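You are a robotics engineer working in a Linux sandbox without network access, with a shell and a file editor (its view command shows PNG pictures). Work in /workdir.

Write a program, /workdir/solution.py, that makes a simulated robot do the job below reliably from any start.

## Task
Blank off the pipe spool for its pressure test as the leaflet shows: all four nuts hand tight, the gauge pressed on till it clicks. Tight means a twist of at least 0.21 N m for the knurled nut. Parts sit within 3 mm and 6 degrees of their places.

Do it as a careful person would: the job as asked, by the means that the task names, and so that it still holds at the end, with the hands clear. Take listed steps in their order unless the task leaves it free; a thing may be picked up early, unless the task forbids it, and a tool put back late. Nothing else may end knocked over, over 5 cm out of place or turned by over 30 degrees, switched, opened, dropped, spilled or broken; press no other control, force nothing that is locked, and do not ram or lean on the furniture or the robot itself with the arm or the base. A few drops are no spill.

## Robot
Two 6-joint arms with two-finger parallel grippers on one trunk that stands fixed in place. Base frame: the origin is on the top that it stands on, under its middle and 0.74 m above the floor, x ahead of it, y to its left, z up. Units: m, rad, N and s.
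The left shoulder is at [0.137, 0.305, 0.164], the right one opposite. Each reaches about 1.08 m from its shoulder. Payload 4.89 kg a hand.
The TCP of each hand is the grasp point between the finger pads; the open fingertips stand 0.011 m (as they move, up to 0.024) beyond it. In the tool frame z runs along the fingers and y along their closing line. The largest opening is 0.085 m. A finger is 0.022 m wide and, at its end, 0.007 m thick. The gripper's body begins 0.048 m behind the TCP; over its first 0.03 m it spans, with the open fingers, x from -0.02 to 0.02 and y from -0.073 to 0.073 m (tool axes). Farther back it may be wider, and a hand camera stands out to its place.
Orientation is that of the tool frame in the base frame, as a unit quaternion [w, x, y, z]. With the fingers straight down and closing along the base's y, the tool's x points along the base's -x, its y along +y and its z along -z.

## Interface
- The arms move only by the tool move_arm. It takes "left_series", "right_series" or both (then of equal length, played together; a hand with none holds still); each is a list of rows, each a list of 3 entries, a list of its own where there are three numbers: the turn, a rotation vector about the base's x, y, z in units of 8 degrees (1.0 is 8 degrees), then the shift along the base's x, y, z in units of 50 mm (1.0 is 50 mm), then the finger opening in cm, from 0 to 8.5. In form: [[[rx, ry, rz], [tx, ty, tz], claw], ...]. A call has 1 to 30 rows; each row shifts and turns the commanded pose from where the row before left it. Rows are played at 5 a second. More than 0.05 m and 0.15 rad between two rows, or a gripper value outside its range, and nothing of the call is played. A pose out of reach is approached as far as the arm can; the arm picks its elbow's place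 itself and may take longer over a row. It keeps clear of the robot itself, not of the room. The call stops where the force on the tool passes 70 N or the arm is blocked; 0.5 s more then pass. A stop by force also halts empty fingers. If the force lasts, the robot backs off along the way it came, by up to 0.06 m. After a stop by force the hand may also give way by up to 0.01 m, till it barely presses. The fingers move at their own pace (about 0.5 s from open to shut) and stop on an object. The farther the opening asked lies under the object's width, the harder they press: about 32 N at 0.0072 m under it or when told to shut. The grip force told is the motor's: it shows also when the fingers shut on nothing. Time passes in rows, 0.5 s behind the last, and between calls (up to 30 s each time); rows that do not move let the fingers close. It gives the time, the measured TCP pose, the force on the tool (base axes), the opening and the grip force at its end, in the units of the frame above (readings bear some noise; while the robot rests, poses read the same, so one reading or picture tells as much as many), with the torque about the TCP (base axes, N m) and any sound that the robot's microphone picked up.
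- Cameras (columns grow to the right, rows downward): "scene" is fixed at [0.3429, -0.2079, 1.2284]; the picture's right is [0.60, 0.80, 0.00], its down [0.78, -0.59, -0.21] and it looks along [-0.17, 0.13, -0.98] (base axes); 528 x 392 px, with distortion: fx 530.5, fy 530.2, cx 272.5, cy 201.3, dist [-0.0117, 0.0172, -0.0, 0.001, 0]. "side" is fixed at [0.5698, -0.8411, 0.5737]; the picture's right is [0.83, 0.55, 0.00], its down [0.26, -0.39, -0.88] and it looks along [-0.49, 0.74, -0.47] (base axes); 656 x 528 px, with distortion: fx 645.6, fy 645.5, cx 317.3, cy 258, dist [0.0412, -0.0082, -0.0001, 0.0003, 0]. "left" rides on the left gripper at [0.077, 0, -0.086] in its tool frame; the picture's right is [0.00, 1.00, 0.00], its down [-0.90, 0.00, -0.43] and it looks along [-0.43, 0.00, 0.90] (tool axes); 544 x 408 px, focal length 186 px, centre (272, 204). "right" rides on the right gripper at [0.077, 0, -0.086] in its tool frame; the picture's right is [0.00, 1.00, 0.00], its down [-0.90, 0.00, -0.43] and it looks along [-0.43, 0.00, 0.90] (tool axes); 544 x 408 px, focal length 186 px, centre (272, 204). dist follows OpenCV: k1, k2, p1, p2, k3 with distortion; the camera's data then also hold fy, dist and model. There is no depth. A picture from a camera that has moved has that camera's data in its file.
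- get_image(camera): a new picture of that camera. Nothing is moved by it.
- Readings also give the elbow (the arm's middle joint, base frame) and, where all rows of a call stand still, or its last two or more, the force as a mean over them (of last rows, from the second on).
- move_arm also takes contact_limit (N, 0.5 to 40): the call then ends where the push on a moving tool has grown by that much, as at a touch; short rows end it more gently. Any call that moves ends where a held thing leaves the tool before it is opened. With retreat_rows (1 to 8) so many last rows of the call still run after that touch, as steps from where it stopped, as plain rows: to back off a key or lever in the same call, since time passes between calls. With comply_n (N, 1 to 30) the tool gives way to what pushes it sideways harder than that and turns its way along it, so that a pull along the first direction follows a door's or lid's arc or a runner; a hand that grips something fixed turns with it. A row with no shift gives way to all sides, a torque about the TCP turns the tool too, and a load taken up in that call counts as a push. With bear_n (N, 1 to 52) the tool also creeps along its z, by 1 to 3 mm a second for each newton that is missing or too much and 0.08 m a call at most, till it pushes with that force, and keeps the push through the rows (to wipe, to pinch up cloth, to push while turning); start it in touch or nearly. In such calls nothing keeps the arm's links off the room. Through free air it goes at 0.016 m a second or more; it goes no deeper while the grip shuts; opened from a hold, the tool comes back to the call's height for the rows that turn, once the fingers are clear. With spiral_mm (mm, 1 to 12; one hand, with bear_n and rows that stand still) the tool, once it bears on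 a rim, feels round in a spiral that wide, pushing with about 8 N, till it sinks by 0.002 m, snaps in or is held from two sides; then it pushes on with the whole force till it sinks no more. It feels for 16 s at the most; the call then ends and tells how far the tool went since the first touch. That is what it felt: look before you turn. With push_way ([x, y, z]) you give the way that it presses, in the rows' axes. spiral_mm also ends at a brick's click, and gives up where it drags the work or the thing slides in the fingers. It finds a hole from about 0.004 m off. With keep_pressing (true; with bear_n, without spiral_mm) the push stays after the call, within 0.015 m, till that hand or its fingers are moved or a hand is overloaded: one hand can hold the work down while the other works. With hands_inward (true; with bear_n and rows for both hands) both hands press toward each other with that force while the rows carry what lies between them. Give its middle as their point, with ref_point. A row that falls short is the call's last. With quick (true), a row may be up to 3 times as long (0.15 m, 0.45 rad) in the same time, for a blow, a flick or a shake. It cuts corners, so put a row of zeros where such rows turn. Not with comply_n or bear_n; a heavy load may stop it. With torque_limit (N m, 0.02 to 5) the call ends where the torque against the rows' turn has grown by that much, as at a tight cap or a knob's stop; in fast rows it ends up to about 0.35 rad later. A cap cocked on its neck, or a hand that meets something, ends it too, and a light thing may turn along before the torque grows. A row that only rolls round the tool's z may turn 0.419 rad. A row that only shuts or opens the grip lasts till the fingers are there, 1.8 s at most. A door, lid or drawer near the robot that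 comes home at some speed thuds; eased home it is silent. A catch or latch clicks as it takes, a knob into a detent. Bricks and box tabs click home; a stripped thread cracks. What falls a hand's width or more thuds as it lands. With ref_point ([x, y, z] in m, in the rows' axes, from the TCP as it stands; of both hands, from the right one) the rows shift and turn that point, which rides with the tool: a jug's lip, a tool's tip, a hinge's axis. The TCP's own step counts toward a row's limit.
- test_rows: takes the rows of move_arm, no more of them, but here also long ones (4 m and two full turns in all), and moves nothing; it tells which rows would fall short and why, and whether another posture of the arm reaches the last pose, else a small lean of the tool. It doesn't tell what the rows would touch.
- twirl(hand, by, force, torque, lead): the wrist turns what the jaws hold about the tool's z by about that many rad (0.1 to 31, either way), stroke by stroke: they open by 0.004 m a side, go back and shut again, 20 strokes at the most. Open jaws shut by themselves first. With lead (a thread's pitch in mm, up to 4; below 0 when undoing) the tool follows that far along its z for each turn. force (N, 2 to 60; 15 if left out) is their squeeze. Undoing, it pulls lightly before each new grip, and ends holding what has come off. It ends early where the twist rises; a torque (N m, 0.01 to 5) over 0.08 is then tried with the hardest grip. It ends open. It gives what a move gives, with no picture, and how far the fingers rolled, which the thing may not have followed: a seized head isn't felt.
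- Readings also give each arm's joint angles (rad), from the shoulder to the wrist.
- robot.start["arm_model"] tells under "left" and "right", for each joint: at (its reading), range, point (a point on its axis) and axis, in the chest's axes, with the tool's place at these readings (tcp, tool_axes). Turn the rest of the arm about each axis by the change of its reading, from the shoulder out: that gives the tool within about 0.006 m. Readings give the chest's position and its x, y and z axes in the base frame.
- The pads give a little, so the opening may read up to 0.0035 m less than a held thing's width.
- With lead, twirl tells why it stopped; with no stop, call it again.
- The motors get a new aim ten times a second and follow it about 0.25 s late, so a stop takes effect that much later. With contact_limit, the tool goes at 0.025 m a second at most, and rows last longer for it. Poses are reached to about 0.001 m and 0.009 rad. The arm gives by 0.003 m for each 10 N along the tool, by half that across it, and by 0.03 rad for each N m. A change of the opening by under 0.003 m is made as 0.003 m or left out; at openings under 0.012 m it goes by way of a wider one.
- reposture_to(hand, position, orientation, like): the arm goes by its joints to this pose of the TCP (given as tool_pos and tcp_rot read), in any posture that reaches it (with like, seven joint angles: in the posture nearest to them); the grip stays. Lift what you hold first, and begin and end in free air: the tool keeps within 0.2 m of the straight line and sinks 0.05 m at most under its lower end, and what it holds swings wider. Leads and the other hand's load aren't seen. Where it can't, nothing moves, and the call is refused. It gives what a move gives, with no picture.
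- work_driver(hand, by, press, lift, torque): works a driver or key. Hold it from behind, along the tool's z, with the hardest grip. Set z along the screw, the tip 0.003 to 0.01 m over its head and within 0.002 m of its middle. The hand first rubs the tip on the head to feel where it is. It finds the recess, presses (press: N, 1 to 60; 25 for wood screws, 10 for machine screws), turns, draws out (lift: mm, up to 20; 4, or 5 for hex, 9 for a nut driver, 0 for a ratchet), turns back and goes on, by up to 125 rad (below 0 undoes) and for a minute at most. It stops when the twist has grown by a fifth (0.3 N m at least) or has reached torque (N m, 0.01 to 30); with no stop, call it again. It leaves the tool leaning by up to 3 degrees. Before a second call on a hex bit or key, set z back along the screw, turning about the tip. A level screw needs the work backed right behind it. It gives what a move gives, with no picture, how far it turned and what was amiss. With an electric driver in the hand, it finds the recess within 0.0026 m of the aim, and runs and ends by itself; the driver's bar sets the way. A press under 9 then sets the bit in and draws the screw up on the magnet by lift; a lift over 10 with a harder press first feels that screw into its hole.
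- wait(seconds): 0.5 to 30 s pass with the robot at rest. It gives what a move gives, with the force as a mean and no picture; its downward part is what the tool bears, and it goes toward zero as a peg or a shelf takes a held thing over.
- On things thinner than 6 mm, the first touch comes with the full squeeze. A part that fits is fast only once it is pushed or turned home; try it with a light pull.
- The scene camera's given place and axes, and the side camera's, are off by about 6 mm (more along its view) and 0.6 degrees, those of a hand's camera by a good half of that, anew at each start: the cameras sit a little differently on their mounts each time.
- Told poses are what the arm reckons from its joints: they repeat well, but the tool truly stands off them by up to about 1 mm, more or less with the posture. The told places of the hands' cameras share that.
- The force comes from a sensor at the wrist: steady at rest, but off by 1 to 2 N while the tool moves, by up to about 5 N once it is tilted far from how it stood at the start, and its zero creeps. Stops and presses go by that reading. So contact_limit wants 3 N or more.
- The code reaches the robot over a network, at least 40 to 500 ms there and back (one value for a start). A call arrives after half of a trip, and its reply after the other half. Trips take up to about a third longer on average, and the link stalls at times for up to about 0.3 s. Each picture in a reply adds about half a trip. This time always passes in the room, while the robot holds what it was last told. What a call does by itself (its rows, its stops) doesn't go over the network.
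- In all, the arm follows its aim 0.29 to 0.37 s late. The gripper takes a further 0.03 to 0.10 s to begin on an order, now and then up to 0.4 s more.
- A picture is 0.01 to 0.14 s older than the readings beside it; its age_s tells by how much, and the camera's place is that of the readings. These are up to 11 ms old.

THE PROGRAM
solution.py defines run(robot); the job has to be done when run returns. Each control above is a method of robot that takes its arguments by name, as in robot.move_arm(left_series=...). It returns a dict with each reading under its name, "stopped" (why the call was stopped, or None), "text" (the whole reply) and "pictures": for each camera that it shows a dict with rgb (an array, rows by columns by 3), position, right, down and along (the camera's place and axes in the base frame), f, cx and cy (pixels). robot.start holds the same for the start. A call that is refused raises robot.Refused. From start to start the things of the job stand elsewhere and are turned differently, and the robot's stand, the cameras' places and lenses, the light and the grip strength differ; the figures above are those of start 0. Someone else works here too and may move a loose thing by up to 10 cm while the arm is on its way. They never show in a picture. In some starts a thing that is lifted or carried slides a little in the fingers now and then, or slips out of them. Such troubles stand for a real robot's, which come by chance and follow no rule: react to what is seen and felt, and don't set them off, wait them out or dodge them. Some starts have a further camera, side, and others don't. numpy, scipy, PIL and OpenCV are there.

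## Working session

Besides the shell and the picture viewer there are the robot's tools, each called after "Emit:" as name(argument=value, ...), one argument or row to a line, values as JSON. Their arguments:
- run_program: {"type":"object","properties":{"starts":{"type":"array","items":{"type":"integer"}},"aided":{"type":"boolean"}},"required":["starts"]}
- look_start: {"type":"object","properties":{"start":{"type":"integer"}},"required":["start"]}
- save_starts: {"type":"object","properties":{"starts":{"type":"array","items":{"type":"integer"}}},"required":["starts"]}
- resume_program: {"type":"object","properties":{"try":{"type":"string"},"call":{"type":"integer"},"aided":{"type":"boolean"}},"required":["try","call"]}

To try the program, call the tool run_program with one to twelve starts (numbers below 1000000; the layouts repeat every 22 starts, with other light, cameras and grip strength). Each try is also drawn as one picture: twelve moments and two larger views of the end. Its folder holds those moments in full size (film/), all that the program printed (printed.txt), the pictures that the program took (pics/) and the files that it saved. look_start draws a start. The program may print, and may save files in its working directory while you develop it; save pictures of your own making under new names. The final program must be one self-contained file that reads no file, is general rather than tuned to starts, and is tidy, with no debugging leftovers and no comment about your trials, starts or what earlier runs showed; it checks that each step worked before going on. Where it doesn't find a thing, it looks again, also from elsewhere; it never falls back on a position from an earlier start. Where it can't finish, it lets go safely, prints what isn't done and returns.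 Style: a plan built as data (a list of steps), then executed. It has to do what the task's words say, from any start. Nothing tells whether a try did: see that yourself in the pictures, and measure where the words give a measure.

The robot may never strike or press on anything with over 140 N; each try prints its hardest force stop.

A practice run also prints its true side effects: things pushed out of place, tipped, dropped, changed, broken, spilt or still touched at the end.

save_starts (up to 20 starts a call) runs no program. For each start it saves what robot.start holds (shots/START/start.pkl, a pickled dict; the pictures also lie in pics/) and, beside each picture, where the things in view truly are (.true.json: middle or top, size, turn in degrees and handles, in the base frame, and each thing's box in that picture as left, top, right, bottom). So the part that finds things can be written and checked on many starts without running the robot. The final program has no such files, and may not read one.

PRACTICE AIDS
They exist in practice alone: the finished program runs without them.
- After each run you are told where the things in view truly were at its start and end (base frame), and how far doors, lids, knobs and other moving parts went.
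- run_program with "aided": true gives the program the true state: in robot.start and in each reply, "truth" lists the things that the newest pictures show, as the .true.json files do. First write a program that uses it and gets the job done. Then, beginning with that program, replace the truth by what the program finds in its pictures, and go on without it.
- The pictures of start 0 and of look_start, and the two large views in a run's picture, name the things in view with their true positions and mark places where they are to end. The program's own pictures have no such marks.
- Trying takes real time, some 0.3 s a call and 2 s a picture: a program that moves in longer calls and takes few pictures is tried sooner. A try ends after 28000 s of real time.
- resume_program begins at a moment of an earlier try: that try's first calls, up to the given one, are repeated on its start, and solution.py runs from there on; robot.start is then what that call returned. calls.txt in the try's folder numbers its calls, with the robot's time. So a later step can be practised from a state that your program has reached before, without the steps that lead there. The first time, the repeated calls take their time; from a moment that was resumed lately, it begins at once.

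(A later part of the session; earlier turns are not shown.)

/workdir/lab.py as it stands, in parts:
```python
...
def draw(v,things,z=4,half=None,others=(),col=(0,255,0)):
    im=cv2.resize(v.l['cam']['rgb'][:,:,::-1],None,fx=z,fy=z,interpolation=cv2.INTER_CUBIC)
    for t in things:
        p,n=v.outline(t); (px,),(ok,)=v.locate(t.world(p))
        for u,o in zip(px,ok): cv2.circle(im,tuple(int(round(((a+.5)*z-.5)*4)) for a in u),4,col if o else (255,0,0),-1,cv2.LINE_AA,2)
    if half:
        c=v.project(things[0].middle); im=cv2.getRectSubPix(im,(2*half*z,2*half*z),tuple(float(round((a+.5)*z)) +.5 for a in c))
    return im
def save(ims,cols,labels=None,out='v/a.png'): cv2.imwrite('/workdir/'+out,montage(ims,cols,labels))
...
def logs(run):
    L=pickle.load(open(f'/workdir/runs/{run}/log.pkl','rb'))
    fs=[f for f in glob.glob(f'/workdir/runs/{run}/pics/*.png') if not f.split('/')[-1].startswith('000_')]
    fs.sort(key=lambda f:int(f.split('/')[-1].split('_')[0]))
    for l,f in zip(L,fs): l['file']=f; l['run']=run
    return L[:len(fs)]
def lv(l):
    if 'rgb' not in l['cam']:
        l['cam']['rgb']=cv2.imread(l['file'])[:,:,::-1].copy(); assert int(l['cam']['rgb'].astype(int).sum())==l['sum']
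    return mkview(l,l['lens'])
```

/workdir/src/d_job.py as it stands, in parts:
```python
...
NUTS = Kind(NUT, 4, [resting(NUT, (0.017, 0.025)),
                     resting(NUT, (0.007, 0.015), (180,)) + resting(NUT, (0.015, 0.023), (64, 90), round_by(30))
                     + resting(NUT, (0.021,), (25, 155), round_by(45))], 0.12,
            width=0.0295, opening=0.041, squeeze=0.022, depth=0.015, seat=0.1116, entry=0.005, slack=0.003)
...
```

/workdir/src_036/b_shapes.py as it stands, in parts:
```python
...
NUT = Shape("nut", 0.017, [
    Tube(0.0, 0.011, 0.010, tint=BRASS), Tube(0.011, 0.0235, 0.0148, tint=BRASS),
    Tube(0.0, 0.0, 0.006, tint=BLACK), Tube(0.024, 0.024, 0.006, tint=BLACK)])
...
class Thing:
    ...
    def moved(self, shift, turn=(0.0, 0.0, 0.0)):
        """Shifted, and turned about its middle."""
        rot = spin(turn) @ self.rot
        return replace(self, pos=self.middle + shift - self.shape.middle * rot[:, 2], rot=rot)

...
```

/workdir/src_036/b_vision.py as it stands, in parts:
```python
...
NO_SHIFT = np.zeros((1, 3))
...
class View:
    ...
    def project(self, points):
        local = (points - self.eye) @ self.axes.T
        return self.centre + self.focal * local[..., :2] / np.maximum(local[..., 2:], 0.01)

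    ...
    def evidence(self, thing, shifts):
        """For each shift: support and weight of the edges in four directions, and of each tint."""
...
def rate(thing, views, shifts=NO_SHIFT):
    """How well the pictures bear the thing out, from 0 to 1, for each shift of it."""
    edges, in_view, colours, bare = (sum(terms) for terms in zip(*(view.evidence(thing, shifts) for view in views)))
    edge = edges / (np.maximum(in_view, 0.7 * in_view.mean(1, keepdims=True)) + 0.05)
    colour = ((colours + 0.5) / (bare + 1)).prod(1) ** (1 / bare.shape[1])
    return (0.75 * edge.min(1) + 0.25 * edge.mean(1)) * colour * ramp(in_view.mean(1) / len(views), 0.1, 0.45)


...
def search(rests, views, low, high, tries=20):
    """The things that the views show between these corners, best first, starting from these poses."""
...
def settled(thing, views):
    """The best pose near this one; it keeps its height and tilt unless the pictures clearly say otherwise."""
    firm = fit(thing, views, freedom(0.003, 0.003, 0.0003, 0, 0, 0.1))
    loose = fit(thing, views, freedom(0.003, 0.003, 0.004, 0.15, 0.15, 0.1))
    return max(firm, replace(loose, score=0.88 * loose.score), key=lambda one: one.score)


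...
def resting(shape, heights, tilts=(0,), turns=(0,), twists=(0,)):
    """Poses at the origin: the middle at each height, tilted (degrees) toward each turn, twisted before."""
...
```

```bash
cd /workdir && sed -n 361,700p src/d_job.py; cat src/x_dev.py
```

```text
        arm.lift(others, kind.rise if thing.foot < 0.06 else 0.035)

    def hold(self, thing):
        """Note what is in the fingers, in the tool frame."""
        self.held = thing
        self.arm.load = NO_LOAD if thing is None else thing.hull()[::2]

    def holding(self):
        """Whether the part still keeps the fingers apart."""
        return self.held is not None and self.arm.gap > max(KINDS[self.held.shape].squeeze, 0.01) + 0.0025

    def twist(self):
        """How far the held thing's axis is turned, about the closing line, from the tool's."""
        return float(np.arctan2(-self.held.axis[0], -self.held.axis[2]))

    def watch_held(self):
        """See how the held thing sits in the fingers now."""
        pos, rot = self.arm.pose.pos, self.arm.pose.rot
        view = self.arm.look()
        seen = in_fingers(self.held.carried(pos, rot), view, self.arm.pose)
        if seen.shape is COVER:
            turn = wrap(spun(seen, [view]).yaw - seen.yaw, COVERS.period)
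            seen = seen.moved(0.0, seen.axis * turn * (1.0 if abs(turn) > 0.025 else 0.4))
        if not self.holding():
            raise Trouble(f"the {seen.shape.name} has left the fingers")
        if seen.score > 0.08:
            self.hold(seen.carried(-rot.T @ pos, rot.T))

    def let_go(self):
        """Open the fingers and rise clear."""
        kind = KINDS[self.held.shape] if self.held else None
        self.hold(None)
        self.arm.grip(kind.opening if kind else min(max(self.arm.gap + 0.008, self.arm.claw), WIDE_OPEN))
        self.arm.move(self.arm.aim.at(max(self.arm.aim.pos[2] + 0.05, LEVELS[0])))

    # Putting down

    def free_sites(self, radius):
        """Places on the bench that the latest views show as flat and bare, with their roughness."""
        patch = np.array([point for point in lattice((-radius, -radius), (radius, radius), 0.002)
                          if np.hypot(*point[:2]) < radius])
        sites = lattice((0.08, -0.3), (0.26, 0.3), 0.02) + UP * BOARD / 2
        roughness = np.full(len(sites), np.inf)
        for view in self.surveys.get(self.arm.works_on, []):
            pixels, free = view.behind(self.fixed()).locate(patch, sites)
            rough = np.sort(np.linalg.norm(sample(view.ridges, pixels, 2), axis=-1), axis=1)[:, -len(patch) // 25:]
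            roughness = np.where(free.all(1), np.minimum(roughness, rough.mean(1)), roughness)
        return [(at_height(sites[index], BOARD), roughness[index])
                for index in np.argsort(roughness)[:40] if roughness[index] < 0.5]

    def regrip_cost(self, kind, thing, posts):
        """What would speak against taking the thing up again so as to right it, if it lay there."""
        if thing.tilt < 0.1:
            return 0.0
        grips = sorted(self.grips(kind, thing), key=lambda pair: pair[1])[:4]
        with self.arm.unladen():
            return min(40.0, *(self.cost(*grip, kind.opening, posts) for grip in grips))

    def put_aside(self):
        """Set the held thing down, as nearly upright as the hand can turn it: on a free spot, or where it lay."""
        arm, held, kind = self.arm, self.held, KINDS[self.held.shape]
        pitch = setting_down(self.twist())[1]
        sites = self.free_sites(held.shape.radius + 0.008)
        if self.source.foot < 0.06:
            sites.append((at_height(self.source.middle, max(self.source.foot, BOARD)), 0.4))
        options, posts = [], self.posts()
        for site, roughness in sites:
            for yaw in arm.yaws(site, 0.0, 0.5):
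                pose = pitched(yaw, pitch)
                there = held.carried(CENTRE, pose.rot)
                pose.pos = at_height(site - there.middle, site[2] + 0.004 - there.foot)
                regrip = self.regrip_cost(kind, held.carried(pose.pos, pose.rot), posts)
                options.append((pose, 5 * roughness + regrip))
        pose = self.choose(options, kind.opening, posts)
        arm.travel(pose.shifted(0.02 * UP), arm.claw, posts)
        if not arm.feel(pose.pos[2] - 0.03, kind.push):
            raise Trouble("the bench did not take the part")
        self.loose.append(replace(held.carried(arm.pose.pos, arm.pose.rot), score=1.0))
        self.let_go()

    # Putting on

    def placings(self, kind, goal):
        """Poses, with their costs, that bring the held thing to the goal."""
        twist = self.twist() if abs(self.twist()) > 0.07 else 0.0
        first = goal.yaw - self.held.carried(CENTRE, pitched(0.0, -twist).rot).yaw if kind.period else 0.0
        for yaw in self.arm.yaws(goal.pos, first, kind.period or 0.13):
            pose = pitched(yaw, -twist)
            outward = (goal.pos - self.arm.spool.pos) @ heading(yaw)      # best seen against the cover
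            yield pose.shifted(goal.pos - pose.rot @ self.held.pos), 10 * outward

    def seated(self, kind, height):
        """Whether the held thing has sunk to its place; a nut's thread must also stand a light pull."""
        arm = self.arm
        seated = arm.pose.pos[2] < height and (kind is not NUTS or arm.feel(arm.pose.pos[2] + 0.004, 4.0, 0.002))
        if not self.holding():
            raise Trouble(f"the {kind.shape.name} has left the fingers")
        return seated

    def seat(self, kind, goal):
        """Lower the held thing over the studs or the nipple; where it catches, feel round for the way in."""
        arm = self.arm
        with arm.unladen():
            pose = self.choose(self.placings(kind, goal), kind.opening, self.posts_round(goal.pos))
        above = max(kind.entry, 0.118 - goal.pos[2]) + 0.007
        arm.travel(pose.shifted(UP * (above + 0.004)), arm.claw, self.posts())
        for offset in FEELERS:
            self.watch_held()
            if abs(self.twist()) > kind.slant:
                break
            pose = min(self.placings(kind, goal), key=lambda pair: abs(pair[0].yaw - pose.yaw))[0]
            home = max(pose.pos[2], goal.pos[2] + finger_reach(kind.width)) + kind.slack
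            arm.settle(pose.shifted(offset * pose.rot[:, 0] + UP * above))
            if not arm.feel(pose.pos[2] - 0.012, kind.push, 0.0025):
                break
            for radii in (None, *WIGGLES):
                if radii:
                    arm.wiggle(*radii)
                if self.seated(kind, home):
                    return
            arm.move(arm.aim.at(max(arm.pose.pos[2] + 0.004, pose.pos[2] + above)))
        raise Trouble(f"the {kind.shape.name} does not go on")

    def shows(self, goal):
        """Whether a look from above shows the thing at its place."""
        kind = KINDS[goal.shape]
        eyes = []
        for _ in range(2):
            view = self.look_from(self.vantages(goal, self.arm.aim.yaw, eyes), max(kind.opening, 0.06))
            eyes.append(view.eye)
            seen = nudged(goal, view.behind([thing for thing in self.fixed() if thing.shape is NUT]), 0.003)
            if seen.score > 0.7 * kind.proof and apart(seen.middle, goal.middle) < 0.004 + 0.003 * (kind is GASKETS):
                return kind is not GAUGES or dial_votes(seen, [view]) >= 0
        return False

    def fetch(self, kind):
        """Get a part into the fingers, the right way up; one that has tumbled is set down and taken anew."""
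        for _ in range(4):
            if not self.holding():
                self.pick(kind)
            if abs(self.twist()) < kind.slant:
                return
            self.put_aside()
        raise Trouble(f"the {kind.shape.name} is not upright")

    def put_on(self, kind, place):
        """Fetch a part, put it on the spool and see that it is there."""
        part = Thing(kind.shape, at_height(place, kind.seat))
        if self.holding() or not (self.retrying and self.shows(self.on_spool(part))):
            self.fetch(kind)
            self.seat(kind, self.on_spool(part))
            self.let_go()
            if not self.shows(self.on_spool(part)):
                raise Trouble(f"the {kind.shape.name} is not seen in its place")
        self.fitted.append(part)

    def still_on(self, kind, place):
        """The part at this place of the spool; if after a trouble it is not seen there, one is put on anew."""
        part = self.fitted_at(kind, place)
        if part and self.retrying and not self.shows(self.on_spool(part)):
            self.fitted.remove(part)
        if not self.fitted_at(kind, place):
            self.put_on(kind, place)
        return self.fitted_at(kind, place)

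    def close_in(self, kind, pose):
        """Bring the open fingers down round a part that is on the spool."""
        hover = pose.shifted(UP * (kind.shape.radius + 0.025))
        self.arm.travel(hover, kind.opening, self.posts())
        self.arm.settle(hover)
        if self.arm.feel(pose.pos[2], 5.0):
            raise Trouble(f"the hand met something on its way down to the {kind.shape.name}")

    def press_home(self):
        """Push the gauge down till it clicks, and try it with a light pull."""
        arm, gauge = self.arm, self.on_spool(self.still_on(GAUGES, CENTRE))
        pos = gauge.middle + UP * GAUGES.depth
        self.close_in(GAUGES, self.choose([(Pose(pos, yaw), 0.0) for yaw in arm.yaws(pos, gauge.yaw, TAU / 2)],
                                          GAUGES.opening, [post for post in self.posts() if post[3] < 0.14]))
        arm.grip(GAUGES.squeeze)
        if abs(arm.gap - GAUGES.width) > 0.004:
            raise Trouble("the gauge is not between the fingers")
        tare = arm.force[2]
        while "heard" not in arm.text and arm.force[2] < tare + 40 and arm.aim.pos[2] > pos[2] - 0.025:
            arm.play([arm.aim.shifted(-0.003 * UP)] * 2)
        arm.move(arm.aim.at(arm.pose.pos[2] - 0.001))
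        fast = arm.feel(arm.pose.pos[2] + 0.006, 6.0)
        self.let_go()
        if not fast:
            raise Trouble("the gauge has not clicked home")

    def face_spool(self):
        """Turn the spool's frame so that its x points away from the side nipple, as the dial is to."""
        for lap, side in enumerate(self.areas()):
            if np.sort(self.nipple)[-1] > 3 * np.sort(self.nipple)[-2] + 0.2:
                turn = spin(UP * (self.nipple.argmax() + 2) * TAU / 4)
                self.nipple = np.roll(self.nipple, 2 - self.nipple.argmax())
                self.fitted = [thing.carried(CENTRE, turn.T) for thing in self.fitted]
                for arm in (self.arm, self.other):
                    arm.spool = arm.spool and replace(arm.spool, rot=arm.spool.rot @ turn)
                return
            self.survey(side, None, again=lap >= 3)
        raise Trouble("the spool's side nipple is not in view")

    # Turning the nuts

    def reach_nut(self, nut):
        """Bring the open fingers round a nut, at the start of their longest free turn; tell where that ends."""
        arm, pos = self.arm, self.on_spool(nut).middle + UP * NUTS.depth
        yaws, posts = arm.yaws(pos, 0.0, 0.1), self.posts_round(at_height(pos, NUT_HOME))
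        free = [arm.gaps([Pose(at_height(pos, 0.133), yaw)], NUTS.opening, posts).min() > 0.003 for yaw in yaws]
        span = max((list(run) for clear, run in groupby(zip(free, yaws), lambda pair: pair[0]) if clear),
                   key=len, default=[])
        while len(span) > 8:
            top, bottom = Pose(pos, span[-1][1]), Pose(pos, span[0][1])
            if not arm.route(top, NUTS.opening, self.posts()):
                span = span[:-2]
            elif not arm.reaches([top.at(LEVELS[0]), top, bottom]):
                span = span[2:]
            else:
                self.close_in(NUTS, top)
                return bottom.yaw
        raise Trouble("there is no room to turn the nut")

    def regrip(self, pose, claw):
        """Open, turn the hand back to this pose and close on the nut."""
        arm = self.arm
        back = arm.aim.steps_to(pose, swing=0.41)
        arm.play([arm.aim, *back, pose, pose], [NUTS.opening] * (len(back) + 2) + [claw])
        if abs(arm.gap - NUTS.width) > 0.003:
            raise Trouble("the nut is not between the fingers")

    def run_down(self, place):
        """Spin a nut down its stud, stroke by stroke, until it meets the washer."""
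        arm, nut = self.arm, self.still_on(NUTS, place)
        end = self.reach_nut(nut)
        top, turned, stalls = arm.aim, 0.0, 0
        while turned < 60 and stalls < 2:
            self.regrip(top.at(self.on_spool(nut).middle[2] + NUTS.depth), 0.025)
            bottom = replace(arm.aim.shifted(-UP * THREAD_LEAD * (top.yaw - end)), yaw=end)
            stop = arm.play(arm.aim.steps_to(bottom, swing=0.41), torque_limit=0.1)
            stroke = top.yaw - arm.pose.yaw
            turned += stroke
            nut.pos = at_height(nut.pos, max(nut.pos[2] - THREAD_LEAD * stroke, NUT_HOME))
            stalls = stalls + 1 + (nut.pos[2] < NUT_HOME + 0.002) if stop else 0
        self.let_go()
        if not stalls or nut.pos[2] > NUT_HOME + 0.003:
            raise Trouble("the nut does not run down to its washer")

    def tighten(self, place):
        """Turn a nut on with the hardest grip, in small steps, measuring the twist."""
        arm, nut = self.arm, self.still_on(NUTS, place)
        end = self.reach_nut(nut)
        top, tare, twists = arm.aim, arm.torque[2], [0.0]
        for _ in range(3):
            self.regrip(top, 0.0)
            while arm.aim.yaw > max(end, top.yaw - 1.0) and sorted(twists)[-2:][0] < AMPLY_TIGHT:
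                arm.play([replace(arm.aim, yaw=arm.aim.yaw - 0.06)] * 2)
                twists.append(arm.torque[2] - tare)
            if max(twists) > AMPLY_TIGHT:
                break
        self.let_go()
        if max(twists) < TIGHT + 0.03:
            raise Trouble(f"the nut took a twist of only {max(twists):.2f} N m")

    # When things go wrong

    def recover(self):
        """Put down what is still held, and get the hand clear."""
        if self.holding():
            self.arm.move(self.arm.aim.at(max(self.arm.aim.pos[2] + 0.04, LEVELS[0])))
            self.put_aside()
        else:
            self.let_go()

    def stand_clear(self):
        """End with an empty hand, high above the work."""
        if self.holding():
            self.arm.feel(0.0, 4.0)
        self.let_go()
        self.arm.move(self.arm.aim.at(0.32), claw=WIDE_OPEN)


# ---------------------------------------------------------------- the plan

STUDS = list(enumerate(BOLT_CIRCLE, 1))
PLAN = [
    ("get the arms ready", Job.get_ready),
    ("find the spool", Job.find_spool),
    ("lay the gasket on", Job.put_on, GASKETS, CENTRE),
    ("put the cover on", Job.put_on, COVERS, CENTRE),
    *((f"put washer {number} on", Job.put_on, WASHERS, stud) for number, stud in STUDS),
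    *(step for number, stud in STUDS for step in ((f"put nut {number} on", Job.put_on, NUTS, stud),
                                                  (f"run nut {number} down", Job.run_down, stud))),
    *((f"tighten nut {number}", Job.tighten, stud) for number, stud in STUDS),
    ("see which way the gauge is to face", Job.face_spool),
    ("set the gauge on", Job.put_on, GAUGES, CENTRE),
    ("press the gauge home", Job.press_home),
]
ATTEMPTS = 10


def attempt(job, title, action, *details):
    """Do one action; tell whether it worked."""
    try:
        action(job, *details)
        return True
    except Exception as trouble:        # whatever it was, the job must go on or end safely
        print(f"{title}: {trouble}")
        return False


def run(robot):
    job = Job(robot)
    left = list(PLAN)
    failures = 0
    while left and failures < ATTEMPTS:
        job.retrying = failures > 0
        if attempt(job, *left[0]):
            left, failures = left[1:], 0
        else:
            failures += 1
            attempt(job, "get clear", Job.recover)
    attempt(job, "stand clear", Job.stand_clear)
    print("Not done: " + "; ".join(step[0] for step in left) if left else "Done.")


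# ---- development logging (not part of the final program)
import pickle, time, traceback
LOG=[]; T0=time.time(); STATE={'clock':0,'truth':None,'step':''}
def say(*x):
    open('say.txt','a').write(' '.join(map(str,['%4.0f/%4.0f'%(STATE['clock'],time.time()-T0),*[np.round(v,4) if isinstance(v,(float,np.ndarray)) else v for v in x]]))+'\n')
def ds(t): return '%s(%.4f %.4f %.4f t%.0f y%.0f s%.2f)'%(t.shape.name,*t.middle,np.degrees(t.tilt),np.degrees(t.yaw),t.score)
def truth_of(t):
    L=[u for u in STATE['truth'] or [] if t.shape.name in u['name']]
    if not L: return ''
    u=min(L,key=lambda u:np.linalg.norm(u['centre']-t.middle)); c={'gasket':.0015,'cover':.023,'washer':.0025,'nut':.012,'gauge':.051}.get(t.shape.name,0)
    return 'err %s true tilt %s yaw %s'%(np.round((t.pos+c*t.axis-u['centre'])*1000,1),u['tilt'],u['yaw'])
_read=Arm.read
def read(s,r):
    _read(s,r); STATE['clock']=r['clock']
    for l in s.text.split('\n'):
        if 'heard' in l: say('   ',l[:100])
Arm.read=read
def look(s):
    r=s.robot.get_image(camera=s.side); p=r['pictures'][s.side]; STATE['truth']=r.get('truth')
    hand=hand_balls(s.gap); hand[:,:3]=s.pose.pos+hand[:,:3]@s.pose.rot.T
    LOG.append(dict(tag=STATE['step'],side=s.side,cam={k:v for k,v in p.items() if k!='rgb'},sum=int(p['rgb'].astype(int).sum()),pos=s.pose.pos,rot=s.pose.rot,gap=s.gap,truth=STATE['truth'],lens=s.lens,
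        spool=s.spool and (s.spool.pos,s.spool.rot)))
    pickle.dump(LOG,open('log.pkl','wb'))
    return View(p,s.lens,hand)
Arm.look=look
def hook(cls,name,after):
    f=getattr(cls,name)
    def g(s,*a,**k):
        t=time.process_time(); r=f(s,*a,**k); after(s,r,time.process_time()-t,*a,**k); return r
    setattr(cls,name,g)
def pz(p): return '%s y%.2f l%.0f'%(np.round(p.pos,4),p.yaw,np.degrees(p.lean@heading(p.yaw+TAU/4)))
hook(Job,'scan',lambda s,r,dt,*a,**k:say('  scan #%d %.1fs'%(len(LOG)-1,dt),*[ds(t) for t in r]))
hook(Job,'close_up',lambda s,r,dt,*a:say('  close',ds(r),truth_of(r)))
hook(Job,'watch_held',lambda s,r,dt:say('  held #%d'%(len(LOG)-1),np.round(s.held.middle*1000,1),'tw %.0f s%.2f'%(np.degrees(s.twist()),s.held.score),truth_of(s.held.carried(s.arm.pose.pos,s.arm.pose.rot))))
hook(Arm,'feel',lambda s,r,dt,h,*l:say('  feel',h,r,pz(s.pose),s.force))
hook(Arm,'wiggle',lambda s,r,dt,*l:say('  wiggle',l,pz(s.pose),s.force))
hook(Arm,'grip',lambda s,r,dt,c:say('  grip',c,s.gap))
hook(Job,'shows',lambda s,r,dt,g:say('  shows #%d'%(len(LOG)-1),r,ds(STATE['nudged']),truth_of(g)))
hook(Job,'regrip',lambda s,r,dt,*a:None)
_nudged=nudged
def nudged(*a):
    STATE['nudged']=_nudged(*a); return STATE['nudged']
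_cal=calibrate
def calibrate(*a):
    r=_cal(*a); say('  calib',r[0]*1000,ds(r[1])); return r
_play=Arm.play
def play(s,poses,claws=None,**g):
    r=_play(s,poses,claws,**g)
    if 'torque_limit' in g: say('  stroke',pz(s.pose),s.force,s.torque[2],r and r[:60])
    elif STATE['step'].startswith('tighten') and len(poses)==2 and s.claw==0: say('  tw',s.pose.yaw,s.torque[2],s.force)
    elif STATE['step'].startswith('press') and len(poses)==2 and s.claw==0: say('  push',s.pose.pos[2],s.force)
    return r
Arm.play=play
_attempt=attempt
def attempt(job,title,action,*d):
    STATE['step']=title; say(title)
    def act(*a):
        try: action(*a)
        except Exception as e:
            say('!! '+repr(e)[:200],'@',[f.name for f in traceback.extract_tb(e.__traceback__) if f.name not in('g','act')],pz(job.arm.pose)); raise
    r=_attempt(job,title,act,*d)
    if title.startswith('see which'): say('  nipple',job.nipple)
    return r
```

```bash
cd /workdir && awk '/put nut 4 on/{f=1} f' runs/036_start59/say.txt | cut -c1-260 | head -70; echo; grep -n -B6 -A3 '!!' runs/036_start58/say.txt | cut -c1-260 | head -80
```

```text
1106/1139 put nut 4 on
1130/1160   scan #72 2.4s nut(0.1319 -0.2635 0.0249 t0 y-0 s0.29)
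1130/1160   close nut(0.1319 -0.2635 0.0249 t0 y-0 s0.29) err [-0.1  0.5 -0.1] true tilt 0 yaw -78.0
1139/1165   feel 0.0399 False [ 0.1321 -0.2632  0.04  ] y0.13 l-0 [-0.5  0.4  0.6]
1142/1167   grip 0.022 0.03
1144/1170     heard: thud
1144/1170 !! Trouble('the left arm was held up: stopped in row 6 (left hand): the held thing left the tool; the commanded pose is now the measured one') @ ['put_on', 'fetch', 'pick', 'lift', 'move'] [ 0.1318 -0.2634  0.1692] y0.13 l0
1144/1170 get clear
1146/1171   grip 0.041 0.0412
1147/1172 put nut 4 on
1158/1181   shows #74 False nut(0.1824 0.0449 0.1289 t0 y-0 s0.00) err [ -0.2 -69.2  10.6] true tilt 0 yaw -158.0
1172/1219   scan #76 28.1s gauge(0.1987 -0.1490 0.0784 t0 y-0 s0.25) peg(0.0728 -0.0858 0.0160 t0 y0 s0.42) peg(0.0724 -0.2100 0.0160 t0 y0 s0.41) peg(0.0724 -0.1479 0.0160 t0 y0 s0.36) peg(0.0720 -0.2720 0.0160 t0 y0 s0.34)
1211/1241   scan #78 0.2s
1259/1297   scan #80 27.0s
1332/1358   scan #82 28.2s gauge(0.1985 -0.1498 0.0785 t0 y-0 s0.29) peg(0.0732 -0.0856 0.0160 t0 y0 s0.38) peg(0.0725 -0.2097 0.0160 t0 y0 s0.38) peg(0.0729 -0.1478 0.0160 t0 y0 s0.34) peg(0.0722 -0.2719 0.0160 t0 y0 s0.30)
1370/1376   scan #84 0.2s
1417/1426   scan #86 26.3s
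1417/1426 !! Trouble('no loose nut is in view') @ ['put_on', 'fetch', 'pick', 'find'] [0.1694 0.2899 0.2202] y3.15 l0
1417/1426 get clear
1445/1437   grip 0.085 0.0852
1446/1438 put nut 4 on
1456/1445   shows #88 False nut(0.1812 0.0402 0.1274 t0 y-0 s0.01) err [69.8 -0.7 10.6] true tilt 0 yaw -21.0
1502/1496   scan #90 28.2s gauge(0.1987 -0.1494 0.0784 t0 y0 s0.23) peg(0.0724 -0.2100 0.0160 t0 y0 s0.42) peg(0.0730 -0.0858 0.0160 t0 y0 s0.42) peg(0.0725 -0.1480 0.0160 t0 y0 s0.36) peg(0.0722 -0.2720 0.0160 t0 y0 s0.32)
1542/1514   scan #92 0.2s
1589/1565   scan #94 28.8s
1663/1626   scan #96 29.4s gauge(0.1986 -0.1495 0.0785 t0 y-0 s0.31) peg(0.0725 -0.2099 0.0160 t0 y0 s0.40) peg(0.0727 -0.1479 0.0160 t0 y0 s0.40) peg(0.0730 -0.0857 0.0160 t0 y0 s0.40) peg(0.0720 -0.2718 0.0160 t0 y0 s0.33)
1703/1643   scan #98 0.2s
1750/1694   scan #100 25.4s
1750/1694 !! Trouble('no loose nut is in view') @ ['put_on', 'fetch', 'pick', 'find'] [0.1704 0.29   0.2191] y3.14 l-0
1750/1694 get clear
1777/1704   grip 0.085 0.0852
1778/1705 put nut 4 on
1788/1712   shows #102 False nut(0.1813 0.0394 0.1274 t0 y-0 s0.01) err [69.8 -0.7 10.6] true tilt 0 yaw -21.0
1834/1763   scan #104 25.2s gauge(0.1988 -0.1492 0.0784 t0 y0 s0.25) peg(0.0726 -0.2100 0.0160 t0 y0 s0.41) peg(0.0729 -0.0858 0.0160 t0 y0 s0.41) peg(0.0725 -0.1479 0.0160 t0 y0 s0.38) peg(0.0722 -0.2720 0.0160 t0 y0 s0.34)
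1871/1784   scan #106 0.2s
1918/1843   scan #108 28.4s
1992/1909   scan #110 31.5s gauge(0.1986 -0.1497 0.0786 t0 y-0 s0.30) peg(0.0728 -0.1479 0.0160 t0 y0 s0.36) peg(0.0731 -0.0857 0.0160 t0 y0 s0.36) peg(0.0725 -0.2100 0.0160 t0 y0 s0.36) peg(0.0721 -0.2719 0.0160 t0 y0 s0.34)
2033/1931   scan #112 0.2s
2079/1982   scan #114 25.2s
2079/1982 !! Trouble('no loose nut is in view') @ ['put_on', 'fetch', 'pick', 'find'] [0.17   0.2897 0.2202] y3.15 l-0
2079/1982 get clear
2106/1996   grip 0.085 0.0852
2107/1997 put nut 4 on
2117/2004   shows #116 False nut(0.1817 0.0399 0.1273 t0 y-0 s0.01) err [69.8 -0.7 10.6] true tilt 0 yaw -21.0
2164/2054   scan #118 25.3s gauge(0.1989 -0.1492 0.0784 t0 y0 s0.25) peg(0.0727 -0.2099 0.0160 t0 y0 s0.45) peg(0.0730 -0.0857 0.0160 t0 y0 s0.44) peg(0.0728 -0.1478 0.0160 t0 y0 s0.37) peg(0.0722 -0.2718 0.0160 t0 y-0 s0.35)
2200/2074   scan #120 2.6s
2250/2127   scan #122 27.4s
2323/2191   scan #124 28.8s gauge(0.1986 -0.1498 0.0785 t0 y-0 s0.30) peg(0.0724 -0.2099 0.0160 t0 y0 s0.40) peg(0.0731 -0.0857 0.0160 t0 y0 s0.40) peg(0.0728 -0.1479 0.0160 t0 y0 s0.37) peg(0.0721 -0.2719 0.0160 t0 y0 s0.35)
2363/2213   scan #126 0.2s
2409/2265   scan #128 25.2s
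2409/2265 !! Trouble('no loose nut is in view') @ ['put_on', 'fetch', 'pick', 'find'] [0.1702 0.2894 0.2194] y3.14 l0
2409/2265 get clear
2436/2276   grip 0.085 0.0852
2437/2277 put nut 4 on
2447/2285   shows #130 False nut(0.1837 0.0410 0.1286 t0 y-0 s0.00) err [69.8 -0.7 10.6] true tilt 0 yaw -21.0
2494/2342   scan #132 27.9s gauge(0.1987 -0.1493 0.0784 t0 y0 s0.24) peg(0.0728 -0.0858 0.0160 t0 y0 s0.43) peg(0.0725 -0.2100 0.0160 t0 y-0 s0.39) peg(0.0725 -0.1480 0.0160 t0 y0 s0.36) peg(0.0722 -0.2720 0.0160 t0 y0 s0.35)
2533/2360   scan #134 0.2s
2580/2412   scan #136 26.5s
2652/2477   scan #138 27.9s gauge(0.1987 -0.1496 0.0785 t0 y-0 s0.30) peg(0.0725 -0.2099 0.0160 t0 y0 s0.40) peg(0.0732 -0.0856 0.0160 t0 y0 s0.38) peg(0.0728 -0.1478 0.0160 t0 y0 s0.37) peg(0.0722 -0.2719 0.0160 t0 y0 s0.34)
2691/2498   scan #140 0.2s
2737/2549   scan #142 28.4s
2737/2549 !! Trouble('no loose nut is in view') @ ['put_on', 'fetch', 'pick', 'find'] [0.17   0.2895 0.2194] y3.14 l-0
2737/2549 get clear
2767/2564   grip 0.085 0.0852
2768/2565 put nut 4 on
2778/2573   shows #144 False nut(0.1821 0.0399 0.1271 t0 y-0 s0.01) err [69.8 -0.7 10.6] true tilt 0 yaw -21.0
2825/2629   scan #146 27.0s gauge(0.1987 -0.1490 0.0785 t0 y-0 s0.26) peg(0.0728 -0.0857 0.0160 t0 y0 s0.42) peg(0.0724 -0.2098 0.0160 t0 y0 s0.40) peg(0.0725 -0.1479 0.0160 t0 y0 s0.37) peg(0.0721 -0.2720 0.0160 t0 y0 s0.32)
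2863/2647   scan #148 0.2s
2910/2703   scan #150 29.1s
2985/2776   scan #152 31.5s gauge(0.1985 -0.1496 0.0785 t0 y-0 s0.31) peg(0.0730 -0.0855 0.0160 t0 y0 s0.40) peg(0.0723 -0.2099 0.0160 t0 y0 s0.39) peg(0.0721 -0.2718 0.0160 t0 y0 s0.37) peg(0.0727 -0.1477 0.0160 t0 y0 s0.36)

109- 703/ 811   stroke [ 0.1145 -0.116   0.1348] y-1.80 l-0 [-6.6 -2.8  1.3] 0.02 None
110- 714/ 826   stroke [ 0.1145 -0.1163  0.134 ] y-1.80 l-0 [-6.4 -6.1  2.8] 0.01 None
111- 722/ 838   stroke [ 0.1151 -0.1157  0.1335] y2.40 l-0 [-1.2  0.   0.9] -0.21 stopped in row 5 (right hand): the torque grew by the amount
112- 723/ 840   grip 0.0373 0.0377
113- 724/ 841 put nut 3 on
114- 737/ 855   scan #62 2.8s gauge(0.1020 0.1502 0.0798 t0 y-0 s0.31) nut(0.1000 0.1536 0.0250 t0 y0 s0.10)
115: 737/ 855 !! Trouble('the nut is not where it was') @ ['put_on', 'fetch', 'pick', 'close_up'] [0.1647 0.1502 0.1407] y1.54 l0
116- 737/ 855 get clear
117- 741/ 857   grip 0.0687 0.0689
118- 742/ 858 put nut 3 on
--
136- 868/ 977   stroke [ 0.1145 -0.0453  0.1346] y-1.60 l-0 [-2.2 -4.4  1.2] 0.01 None
137- 878/ 988   stroke [ 0.1146 -0.0455  0.134 ] y-1.60 l-0 [-2.5 -6.2  2.9] 0.02 None
138- 885/ 996   stroke [ 0.1155 -0.0451  0.1333] y2.56 l-0 [-1.8  0.   1. ] -0.21 stopped in row 5 (right hand): the torque grew by the amount
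139- 887/ 998   grip 0.0373 0.0377
140- 888/ 999 put nut 4 on
141- 905/1015   scan #72 2.1s gauge(0.1016 0.1502 0.0785 t0 y-0 s0.30) nut(0.1001 0.1498 0.0210 t25 y134 s0.10)
142: 905/1015 !! Trouble('the nut is not where it was') @ ['put_on', 'fetch', 'pick', 'close_up'] [0.1307 0.2065 0.1398] y-0.52 l-0
143- 905/1015 get clear
144- 908/1017   grip 0.0687 0.0689
145- 909/1017 put nut 4 on
146- 918/1025   shows #74 False nut(0.1853 -0.1197 0.1272 t0 y-0 s0.00) err [  1.4 -70.3  10.6] true tilt 0 yaw 157.0
147- 930/1039   scan #77 2.5s gauge(0.1022 0.1503 0.0799 t1 y-0 s0.28) nut(0.0995 0.1481 0.0271 t2 y-0 s0.11)
148: 930/1039 !! Trouble('the nut is not where it was') @ ['put_on', 'fetch', 'pick', 'close_up'] [0.0704 0.2015 0.1354] y0.53 l0
149- 930/1039 get clear
150- 934/1041   grip 0.0687 0.0689
151- 935/1042 put nut 4 on
152- 943/1050   shows #79 False nut(0.1896 -0.1163 0.1280 t0 y-0 s0.00) err [  1.4 -70.3  10.6] true tilt 0 yaw 157.0
153- 956/1063   scan #82 2.5s gauge(0.1018 0.1504 0.0786 t0 y-0 s0.31)
154: 956/1063 !! Trouble('the nut is not where it was') @ ['put_on', 'fetch', 'pick', 'close_up'] [0.1603 0.1477 0.1427] y1.56 l-0
155- 956/1063 get clear
156- 960/1065   grip 0.0685 0.0684
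157- 961/1066 put nut 4 on
```

```bash
cd /workdir && cat > t.py <<'E'
from lab import *
L=logs('036_start59')
ims=[];lab=[]
for i in (75,76,81,82,89,90):
    l=L[i]; v=lv(l)
    ts=[t for t in l['truth'] if 'nut' in t['name'] and t['centre'][2]<0.06]
    print(i,l['side'],l['pos'],[(np.round(t['centre'],4),t['tilt'],t['yaw']) for t in ts])
    c=v.project(np.array([0.109,-0.284,0.023]))
    im=cv2.resize(l['cam']['rgb'][:,:,::-1],None,fx=6,fy=6,interpolation=cv2.INTER_CUBIC)
    ims.append(cv2.getRectSubPix(im,(420,420),tuple(float(a*6) for a in c))); lab.append(str(i))
save(ims,3,lab)
E
python t.py; grep -n -B8 -A3 '!!' runs/036_start57/say.txt | cut -c1-220 | head -30;  grep -n -B8 -A3 'does not go' runs/036_start59/say.txt | cut -c1-220 | head -30
```

```text
75 left [ 0.17 -0.22  0.22] [(array([ 0.11, -0.28,  0.02]), 90, 10.0)]
76 left [ 0.17 -0.22  0.22] [(array([ 0.11, -0.28,  0.02]), 90, 10.0)]
81 left [ 0.17 -0.29  0.22] [(array([ 0.11, -0.28,  0.02]), 90, 10.0)]
82 left [ 0.17 -0.15  0.22] [(array([ 0.11, -0.28,  0.02]), 90, 10.0)]
89 left [ 0.17 -0.22  0.22] [(array([ 0.11, -0.28,  0.02]), 90, 10.0)]
90 left [ 0.17 -0.22  0.22] [(array([ 0.11, -0.28,  0.02]), 90, 10.0)]
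58- 474/ 518   feel 0.1065 True [0.1851 0.0453 0.1197] y-3.64 l0 [0.3 0.2 0.3]
59- 475/ 521   grip 0.042 0.042
60- 480/ 528   shows #45 True washer(0.1852 0.0446 0.0980 t0 y0 s0.50) err [ 0.6 -0.5  0. ] true tilt 0 yaw 166.0
61- 480/ 528 put nut 1 on
62- 503/ 549   scan #48 2.3s nut(0.1300 -0.0894 0.0250 t0 y-0 s0.37)
63- 503/ 549   close nut(0.1300 -0.0894 0.0250 t0 y-0 s0.37) err [ 0.  -0.4 -0. ] true tilt 0 yaw -95.0
64- 514/ 555   feel 0.04 False [ 0.1301 -0.0898  0.0398] y-3.12 l-0 [ 0.5 -0.3 -0.1]
65- 515/ 556   grip 0.022 0.0297
66: 517/ 558 !! Trouble('the left arm was held up: stopped in row 6 (left hand): the held thing left the tool; the commanded pose is now the measured one') @ ['put_on', 'fetch', 'pick', 'lift', 'move'] [ 0.1302 -0.0895  
67- 517/ 558 get clear
68- 519/ 559   grip 0.041 0.0409
69- 520/ 560 put nut 1 on
--
122- 935/ 977   stroke [0.1148 0.0445 0.1336] y-3.77 l-0 [-0.2 -1.1 -0.5] -0.11 stopped in row 14 (left hand): the torque grew by the amount
123- 936/ 979   grip 0.0367 0.0364
124- 938/ 980 put nut 3 on
125- 961/1000   scan #71 2.2s nut(0.1857 -0.2425 0.0249 t0 y-0 s0.34)
126- 961/1000   close nut(0.1857 -0.2425 0.0249 t0 y-0 s0.34) err [-0.3 -0.5 -0.1] true tilt 0 yaw -73.0
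127- 969/1005   feel 0.0399 False [ 0.1855 -0.2425  0.0398] y-2.46 l0 [-0.1 -0.2 -0.8]
128- 970/1006   grip 0.022 0.0297
129- 978/1016   held #72 [ 2.6  0.  14.9] tw 7 s0.20 err [-1.4  2.3  3.1] true tilt 1 yaw 22.0
130: 978/1016 !! Trouble('the nut does not go on') @ ['put_on', 'seat'] [0.1146 0.1147 0.161 ] y-0.91 l0
131- 978/1016 get clear
132- 987/1027   feel 0.0141 True [ 0.2416 -0.0201  0.0346] y0.00 l-7 [ 0.  -0.1 -1.4]
133- 988/1028   grip 0.041 0.0416
97- 741/ 782   held #56 [ 3.6  0.3 11. ] tw 0 s0.11 err [-2.9 -2.5  5.7] true tilt 1 yaw -1.0
98- 744/ 785   feel 0.1276 True [0.1188 0.0507 0.147 ] y0.78 l-0 [0.2 0.3 1. ]
99- 755/ 796   wiggle (0.0005, 0.0018) [0.1187 0.0502 0.147 ] y0.78 l-0 [0.4 0.8 3.4]
100- 765/ 808   wiggle (0.002, 0.0032) [0.1188 0.0502 0.147 ] y0.78 l-0 [-0.1  1.4  3.7]
101- 766/ 810   held #57 [ 4.   0.2 11. ] tw 0 s0.12 err [-3.2 -2.2  5.1] true tilt 0 yaw -1.0
102- 770/ 814   feel 0.1276 True [0.1154 0.0458 0.1459] y0.78 l-0 [ 0.  -0.3  0.7]
103- 780/ 826   wiggle (0.0005, 0.0018) [0.1154 0.0458 0.1459] y0.78 l-0 [0.3 0.9 4. ]
104- 791/ 838   wiggle (0.002, 0.0032) [0.115  0.0451 0.146 ] y0.78 l0 [0.4 1.1 3.7]
105: 792/ 840 !! Trouble('the nut does not go on') @ ['put_on', 'seat'] [0.1151 0.0449 0.1521] y0.78 l-0
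106- 792/ 840 get clear
107- 800/ 849   feel 0.01 True [ 0.2439 -0.0199  0.0344] y-0.00 l-0 [0.  0.2 1.2]
108- 802/ 850   grip 0.041 0.0416
```

View /workdir/v/a.png

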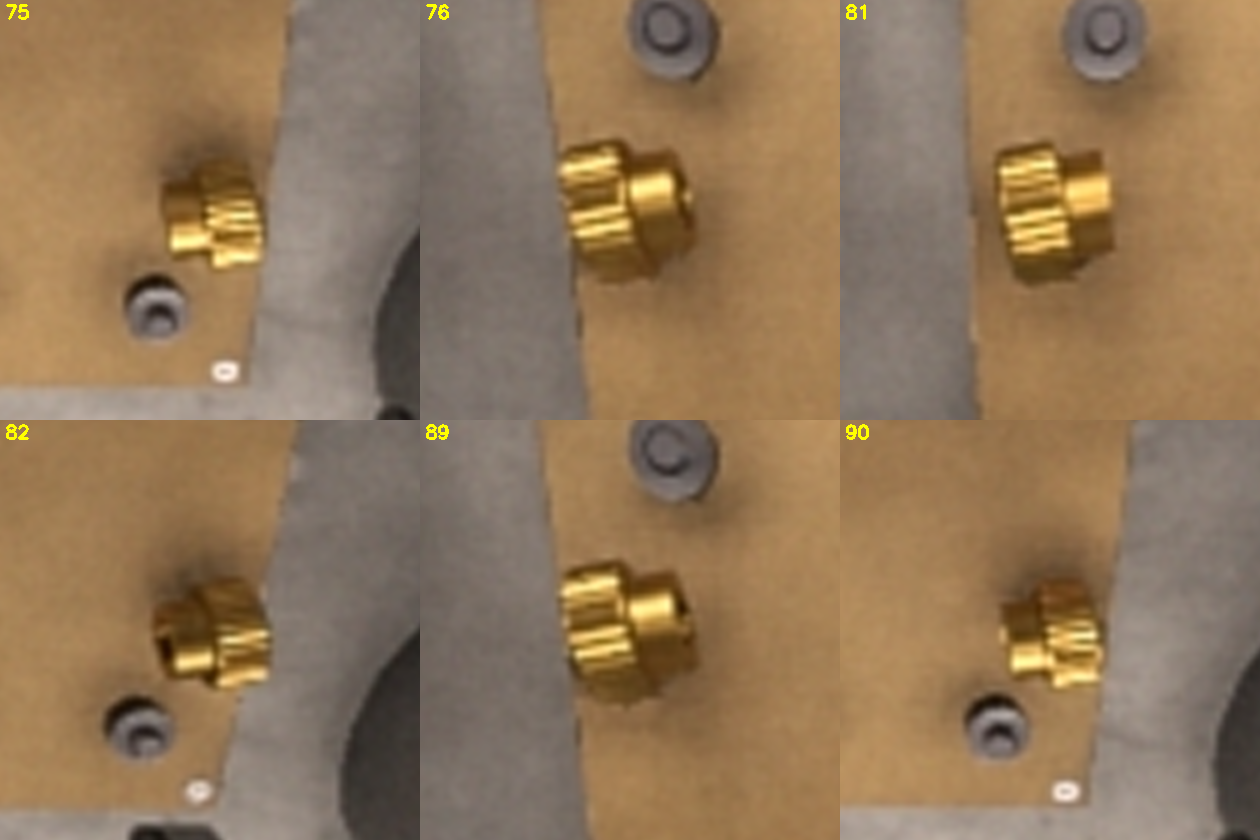

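```bash
cd /workdir && cat > t.py <<'E'
from lab import *
L=logs('036_start59')
np.set_printoptions(precision=3)
ims=[]
for pair in ((75,76),(81,82),(89,90)):
    vs=[lv(L[i]) for i in pair]
    t=[t for t in L[pair[0]]['truth'] if 'nut' in t['name'] and t['centre'][2]<0.06][0]
    print(t)
    best=[]
    for turn in range(0,360,10):
        r=resting(NUT,(0.023,),(90,),(turn,))[0]
        th=r.moved(np.array([*t['centre'][:2],0])+0.005*r.axis)
        best.append((settled(th,vs),turn))
    th,turn=max(best,key=lambda p:p[0].score)
    print(turn,th.middle,np.degrees(th.tilt),th.score,[rate(th,[v])[0] for v in vs])
    for v in vs:
        e,iv,c,b=v.evidence(th,NO_SHIFT); print('  ',e/iv,iv,c/b,b)
        ims.append(draw(v,[th],6,35))
    for k,rests in enumerate(NUTS.rests):
        f=search(rests,vs,np.array([.17-.215,-.46,0]),np.array([.17+.215,0.02,0]),8+len(rests)//4)
        print(k,[(x.middle,round(np.degrees(x.tilt)),round(x.score,3)) for x in f[:4]])
save(ims,3)
E
python t.py
```

```text
{'name': 'knurled nut', 'centre': [0.109, -0.284, 0.023], 'size': [0.03, 0.03, 0.024], 'yaw': 10.0, 'tilt': 90, 'foot_top_z': [0.004, 0.042]}
10 [ 0.113 -0.284  0.023] 90.0 0.07494497768662241 [np.float64(0.06610928187941997), np.float64(0.03327355284135216)]
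   [[0.23  0.226 0.153 0.145]] [[0.858 1.014 1.142 0.986]] [[0.758 0.257]] [[26. 24.]]
   [[0.064 0.284 0.296 0.207]] [[0.362 1.23  1.638 0.77 ]] [[0.877 0.23 ]] [[42. 16.]]
0 [(array([ 0.116, -0.283,  0.026]), 7, 0.044)]
1 [(array([ 0.112, -0.287,  0.015]), 64, 0.072), (array([ 0.359, -0.164,  0.023]), 64, 0.05), (array([ 0.366, -0.09 ,  0.015]), 64, 0.039), (array([ 0.383, -0.168,  0.021]), 155, 0.035)]
{'name': 'knurled nut', 'centre': [0.109, -0.284, 0.023], 'size': [0.03, 0.03, 0.024], 'yaw': 10.0, 'tilt': 90, 'foot_top_z': [0.004, 0.042]}
280 [ 0.109 -0.287  0.023] 90.0 0.11625841553430562 [np.float64(0.03284973525612239), np.float64(0.1408278566479946)]
   [[0.254 0.307 0.374 0.259]] [[1.602 0.788 0.398 1.212]] [[0.992 0.   ]] [[39. 19.]]
   [[0.281 0.254 0.286 0.307]] [[1.204 0.912 0.796 1.088]] [[0.887 0.365]] [[27. 24.]]
0 [(array([ 0.114, -0.28 ,  0.025]), 6, 0.057), (array([ 0.374, -0.062,  0.016]), 4, 0.029)]
1 [(array([ 0.112, -0.282,  0.023]), 64, 0.099), (array([ 0.381, -0.204,  0.021]), 155, 0.058), (array([ 0.379, -0.054,  0.015]), 64, 0.047), (array([ 0.38 , -0.038,  0.015]), 180, 0.024)]
{'name': 'knurled nut', 'centre': [0.109, -0.284, 0.023], 'size': [0.03, 0.03, 0.024], 'yaw': 10.0, 'tilt': 90, 'foot_top_z': [0.004, 0.042]}
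10 [ 0.113 -0.284  0.023] 90.0 0.058307804623697675 [np.float64(0.04763846905450407), np.float64(0.033683823063986595)]
   [[0.119 0.296 0.304 0.228]] [[0.366 1.251 1.634 0.749]] [[0.868 0.268]] [[42. 16.]]
   [[0.186 0.196 0.128 0.108]] [[0.859 1.019 1.141 0.981]] [[0.733 0.106]] [[26. 24.]]
0 [(array([ 0.117, -0.284,  0.017]), 0, 0.047)]
1 [(array([ 0.111, -0.283,  0.023]), 64, 0.073), (array([ 0.366, -0.167,  0.015]), 90, 0.046), (array([ 0.369, -0.093,  0.021]), 25, 0.044), (array([ 0.385, -0.166,  0.021]), 155, 0.043)]
```

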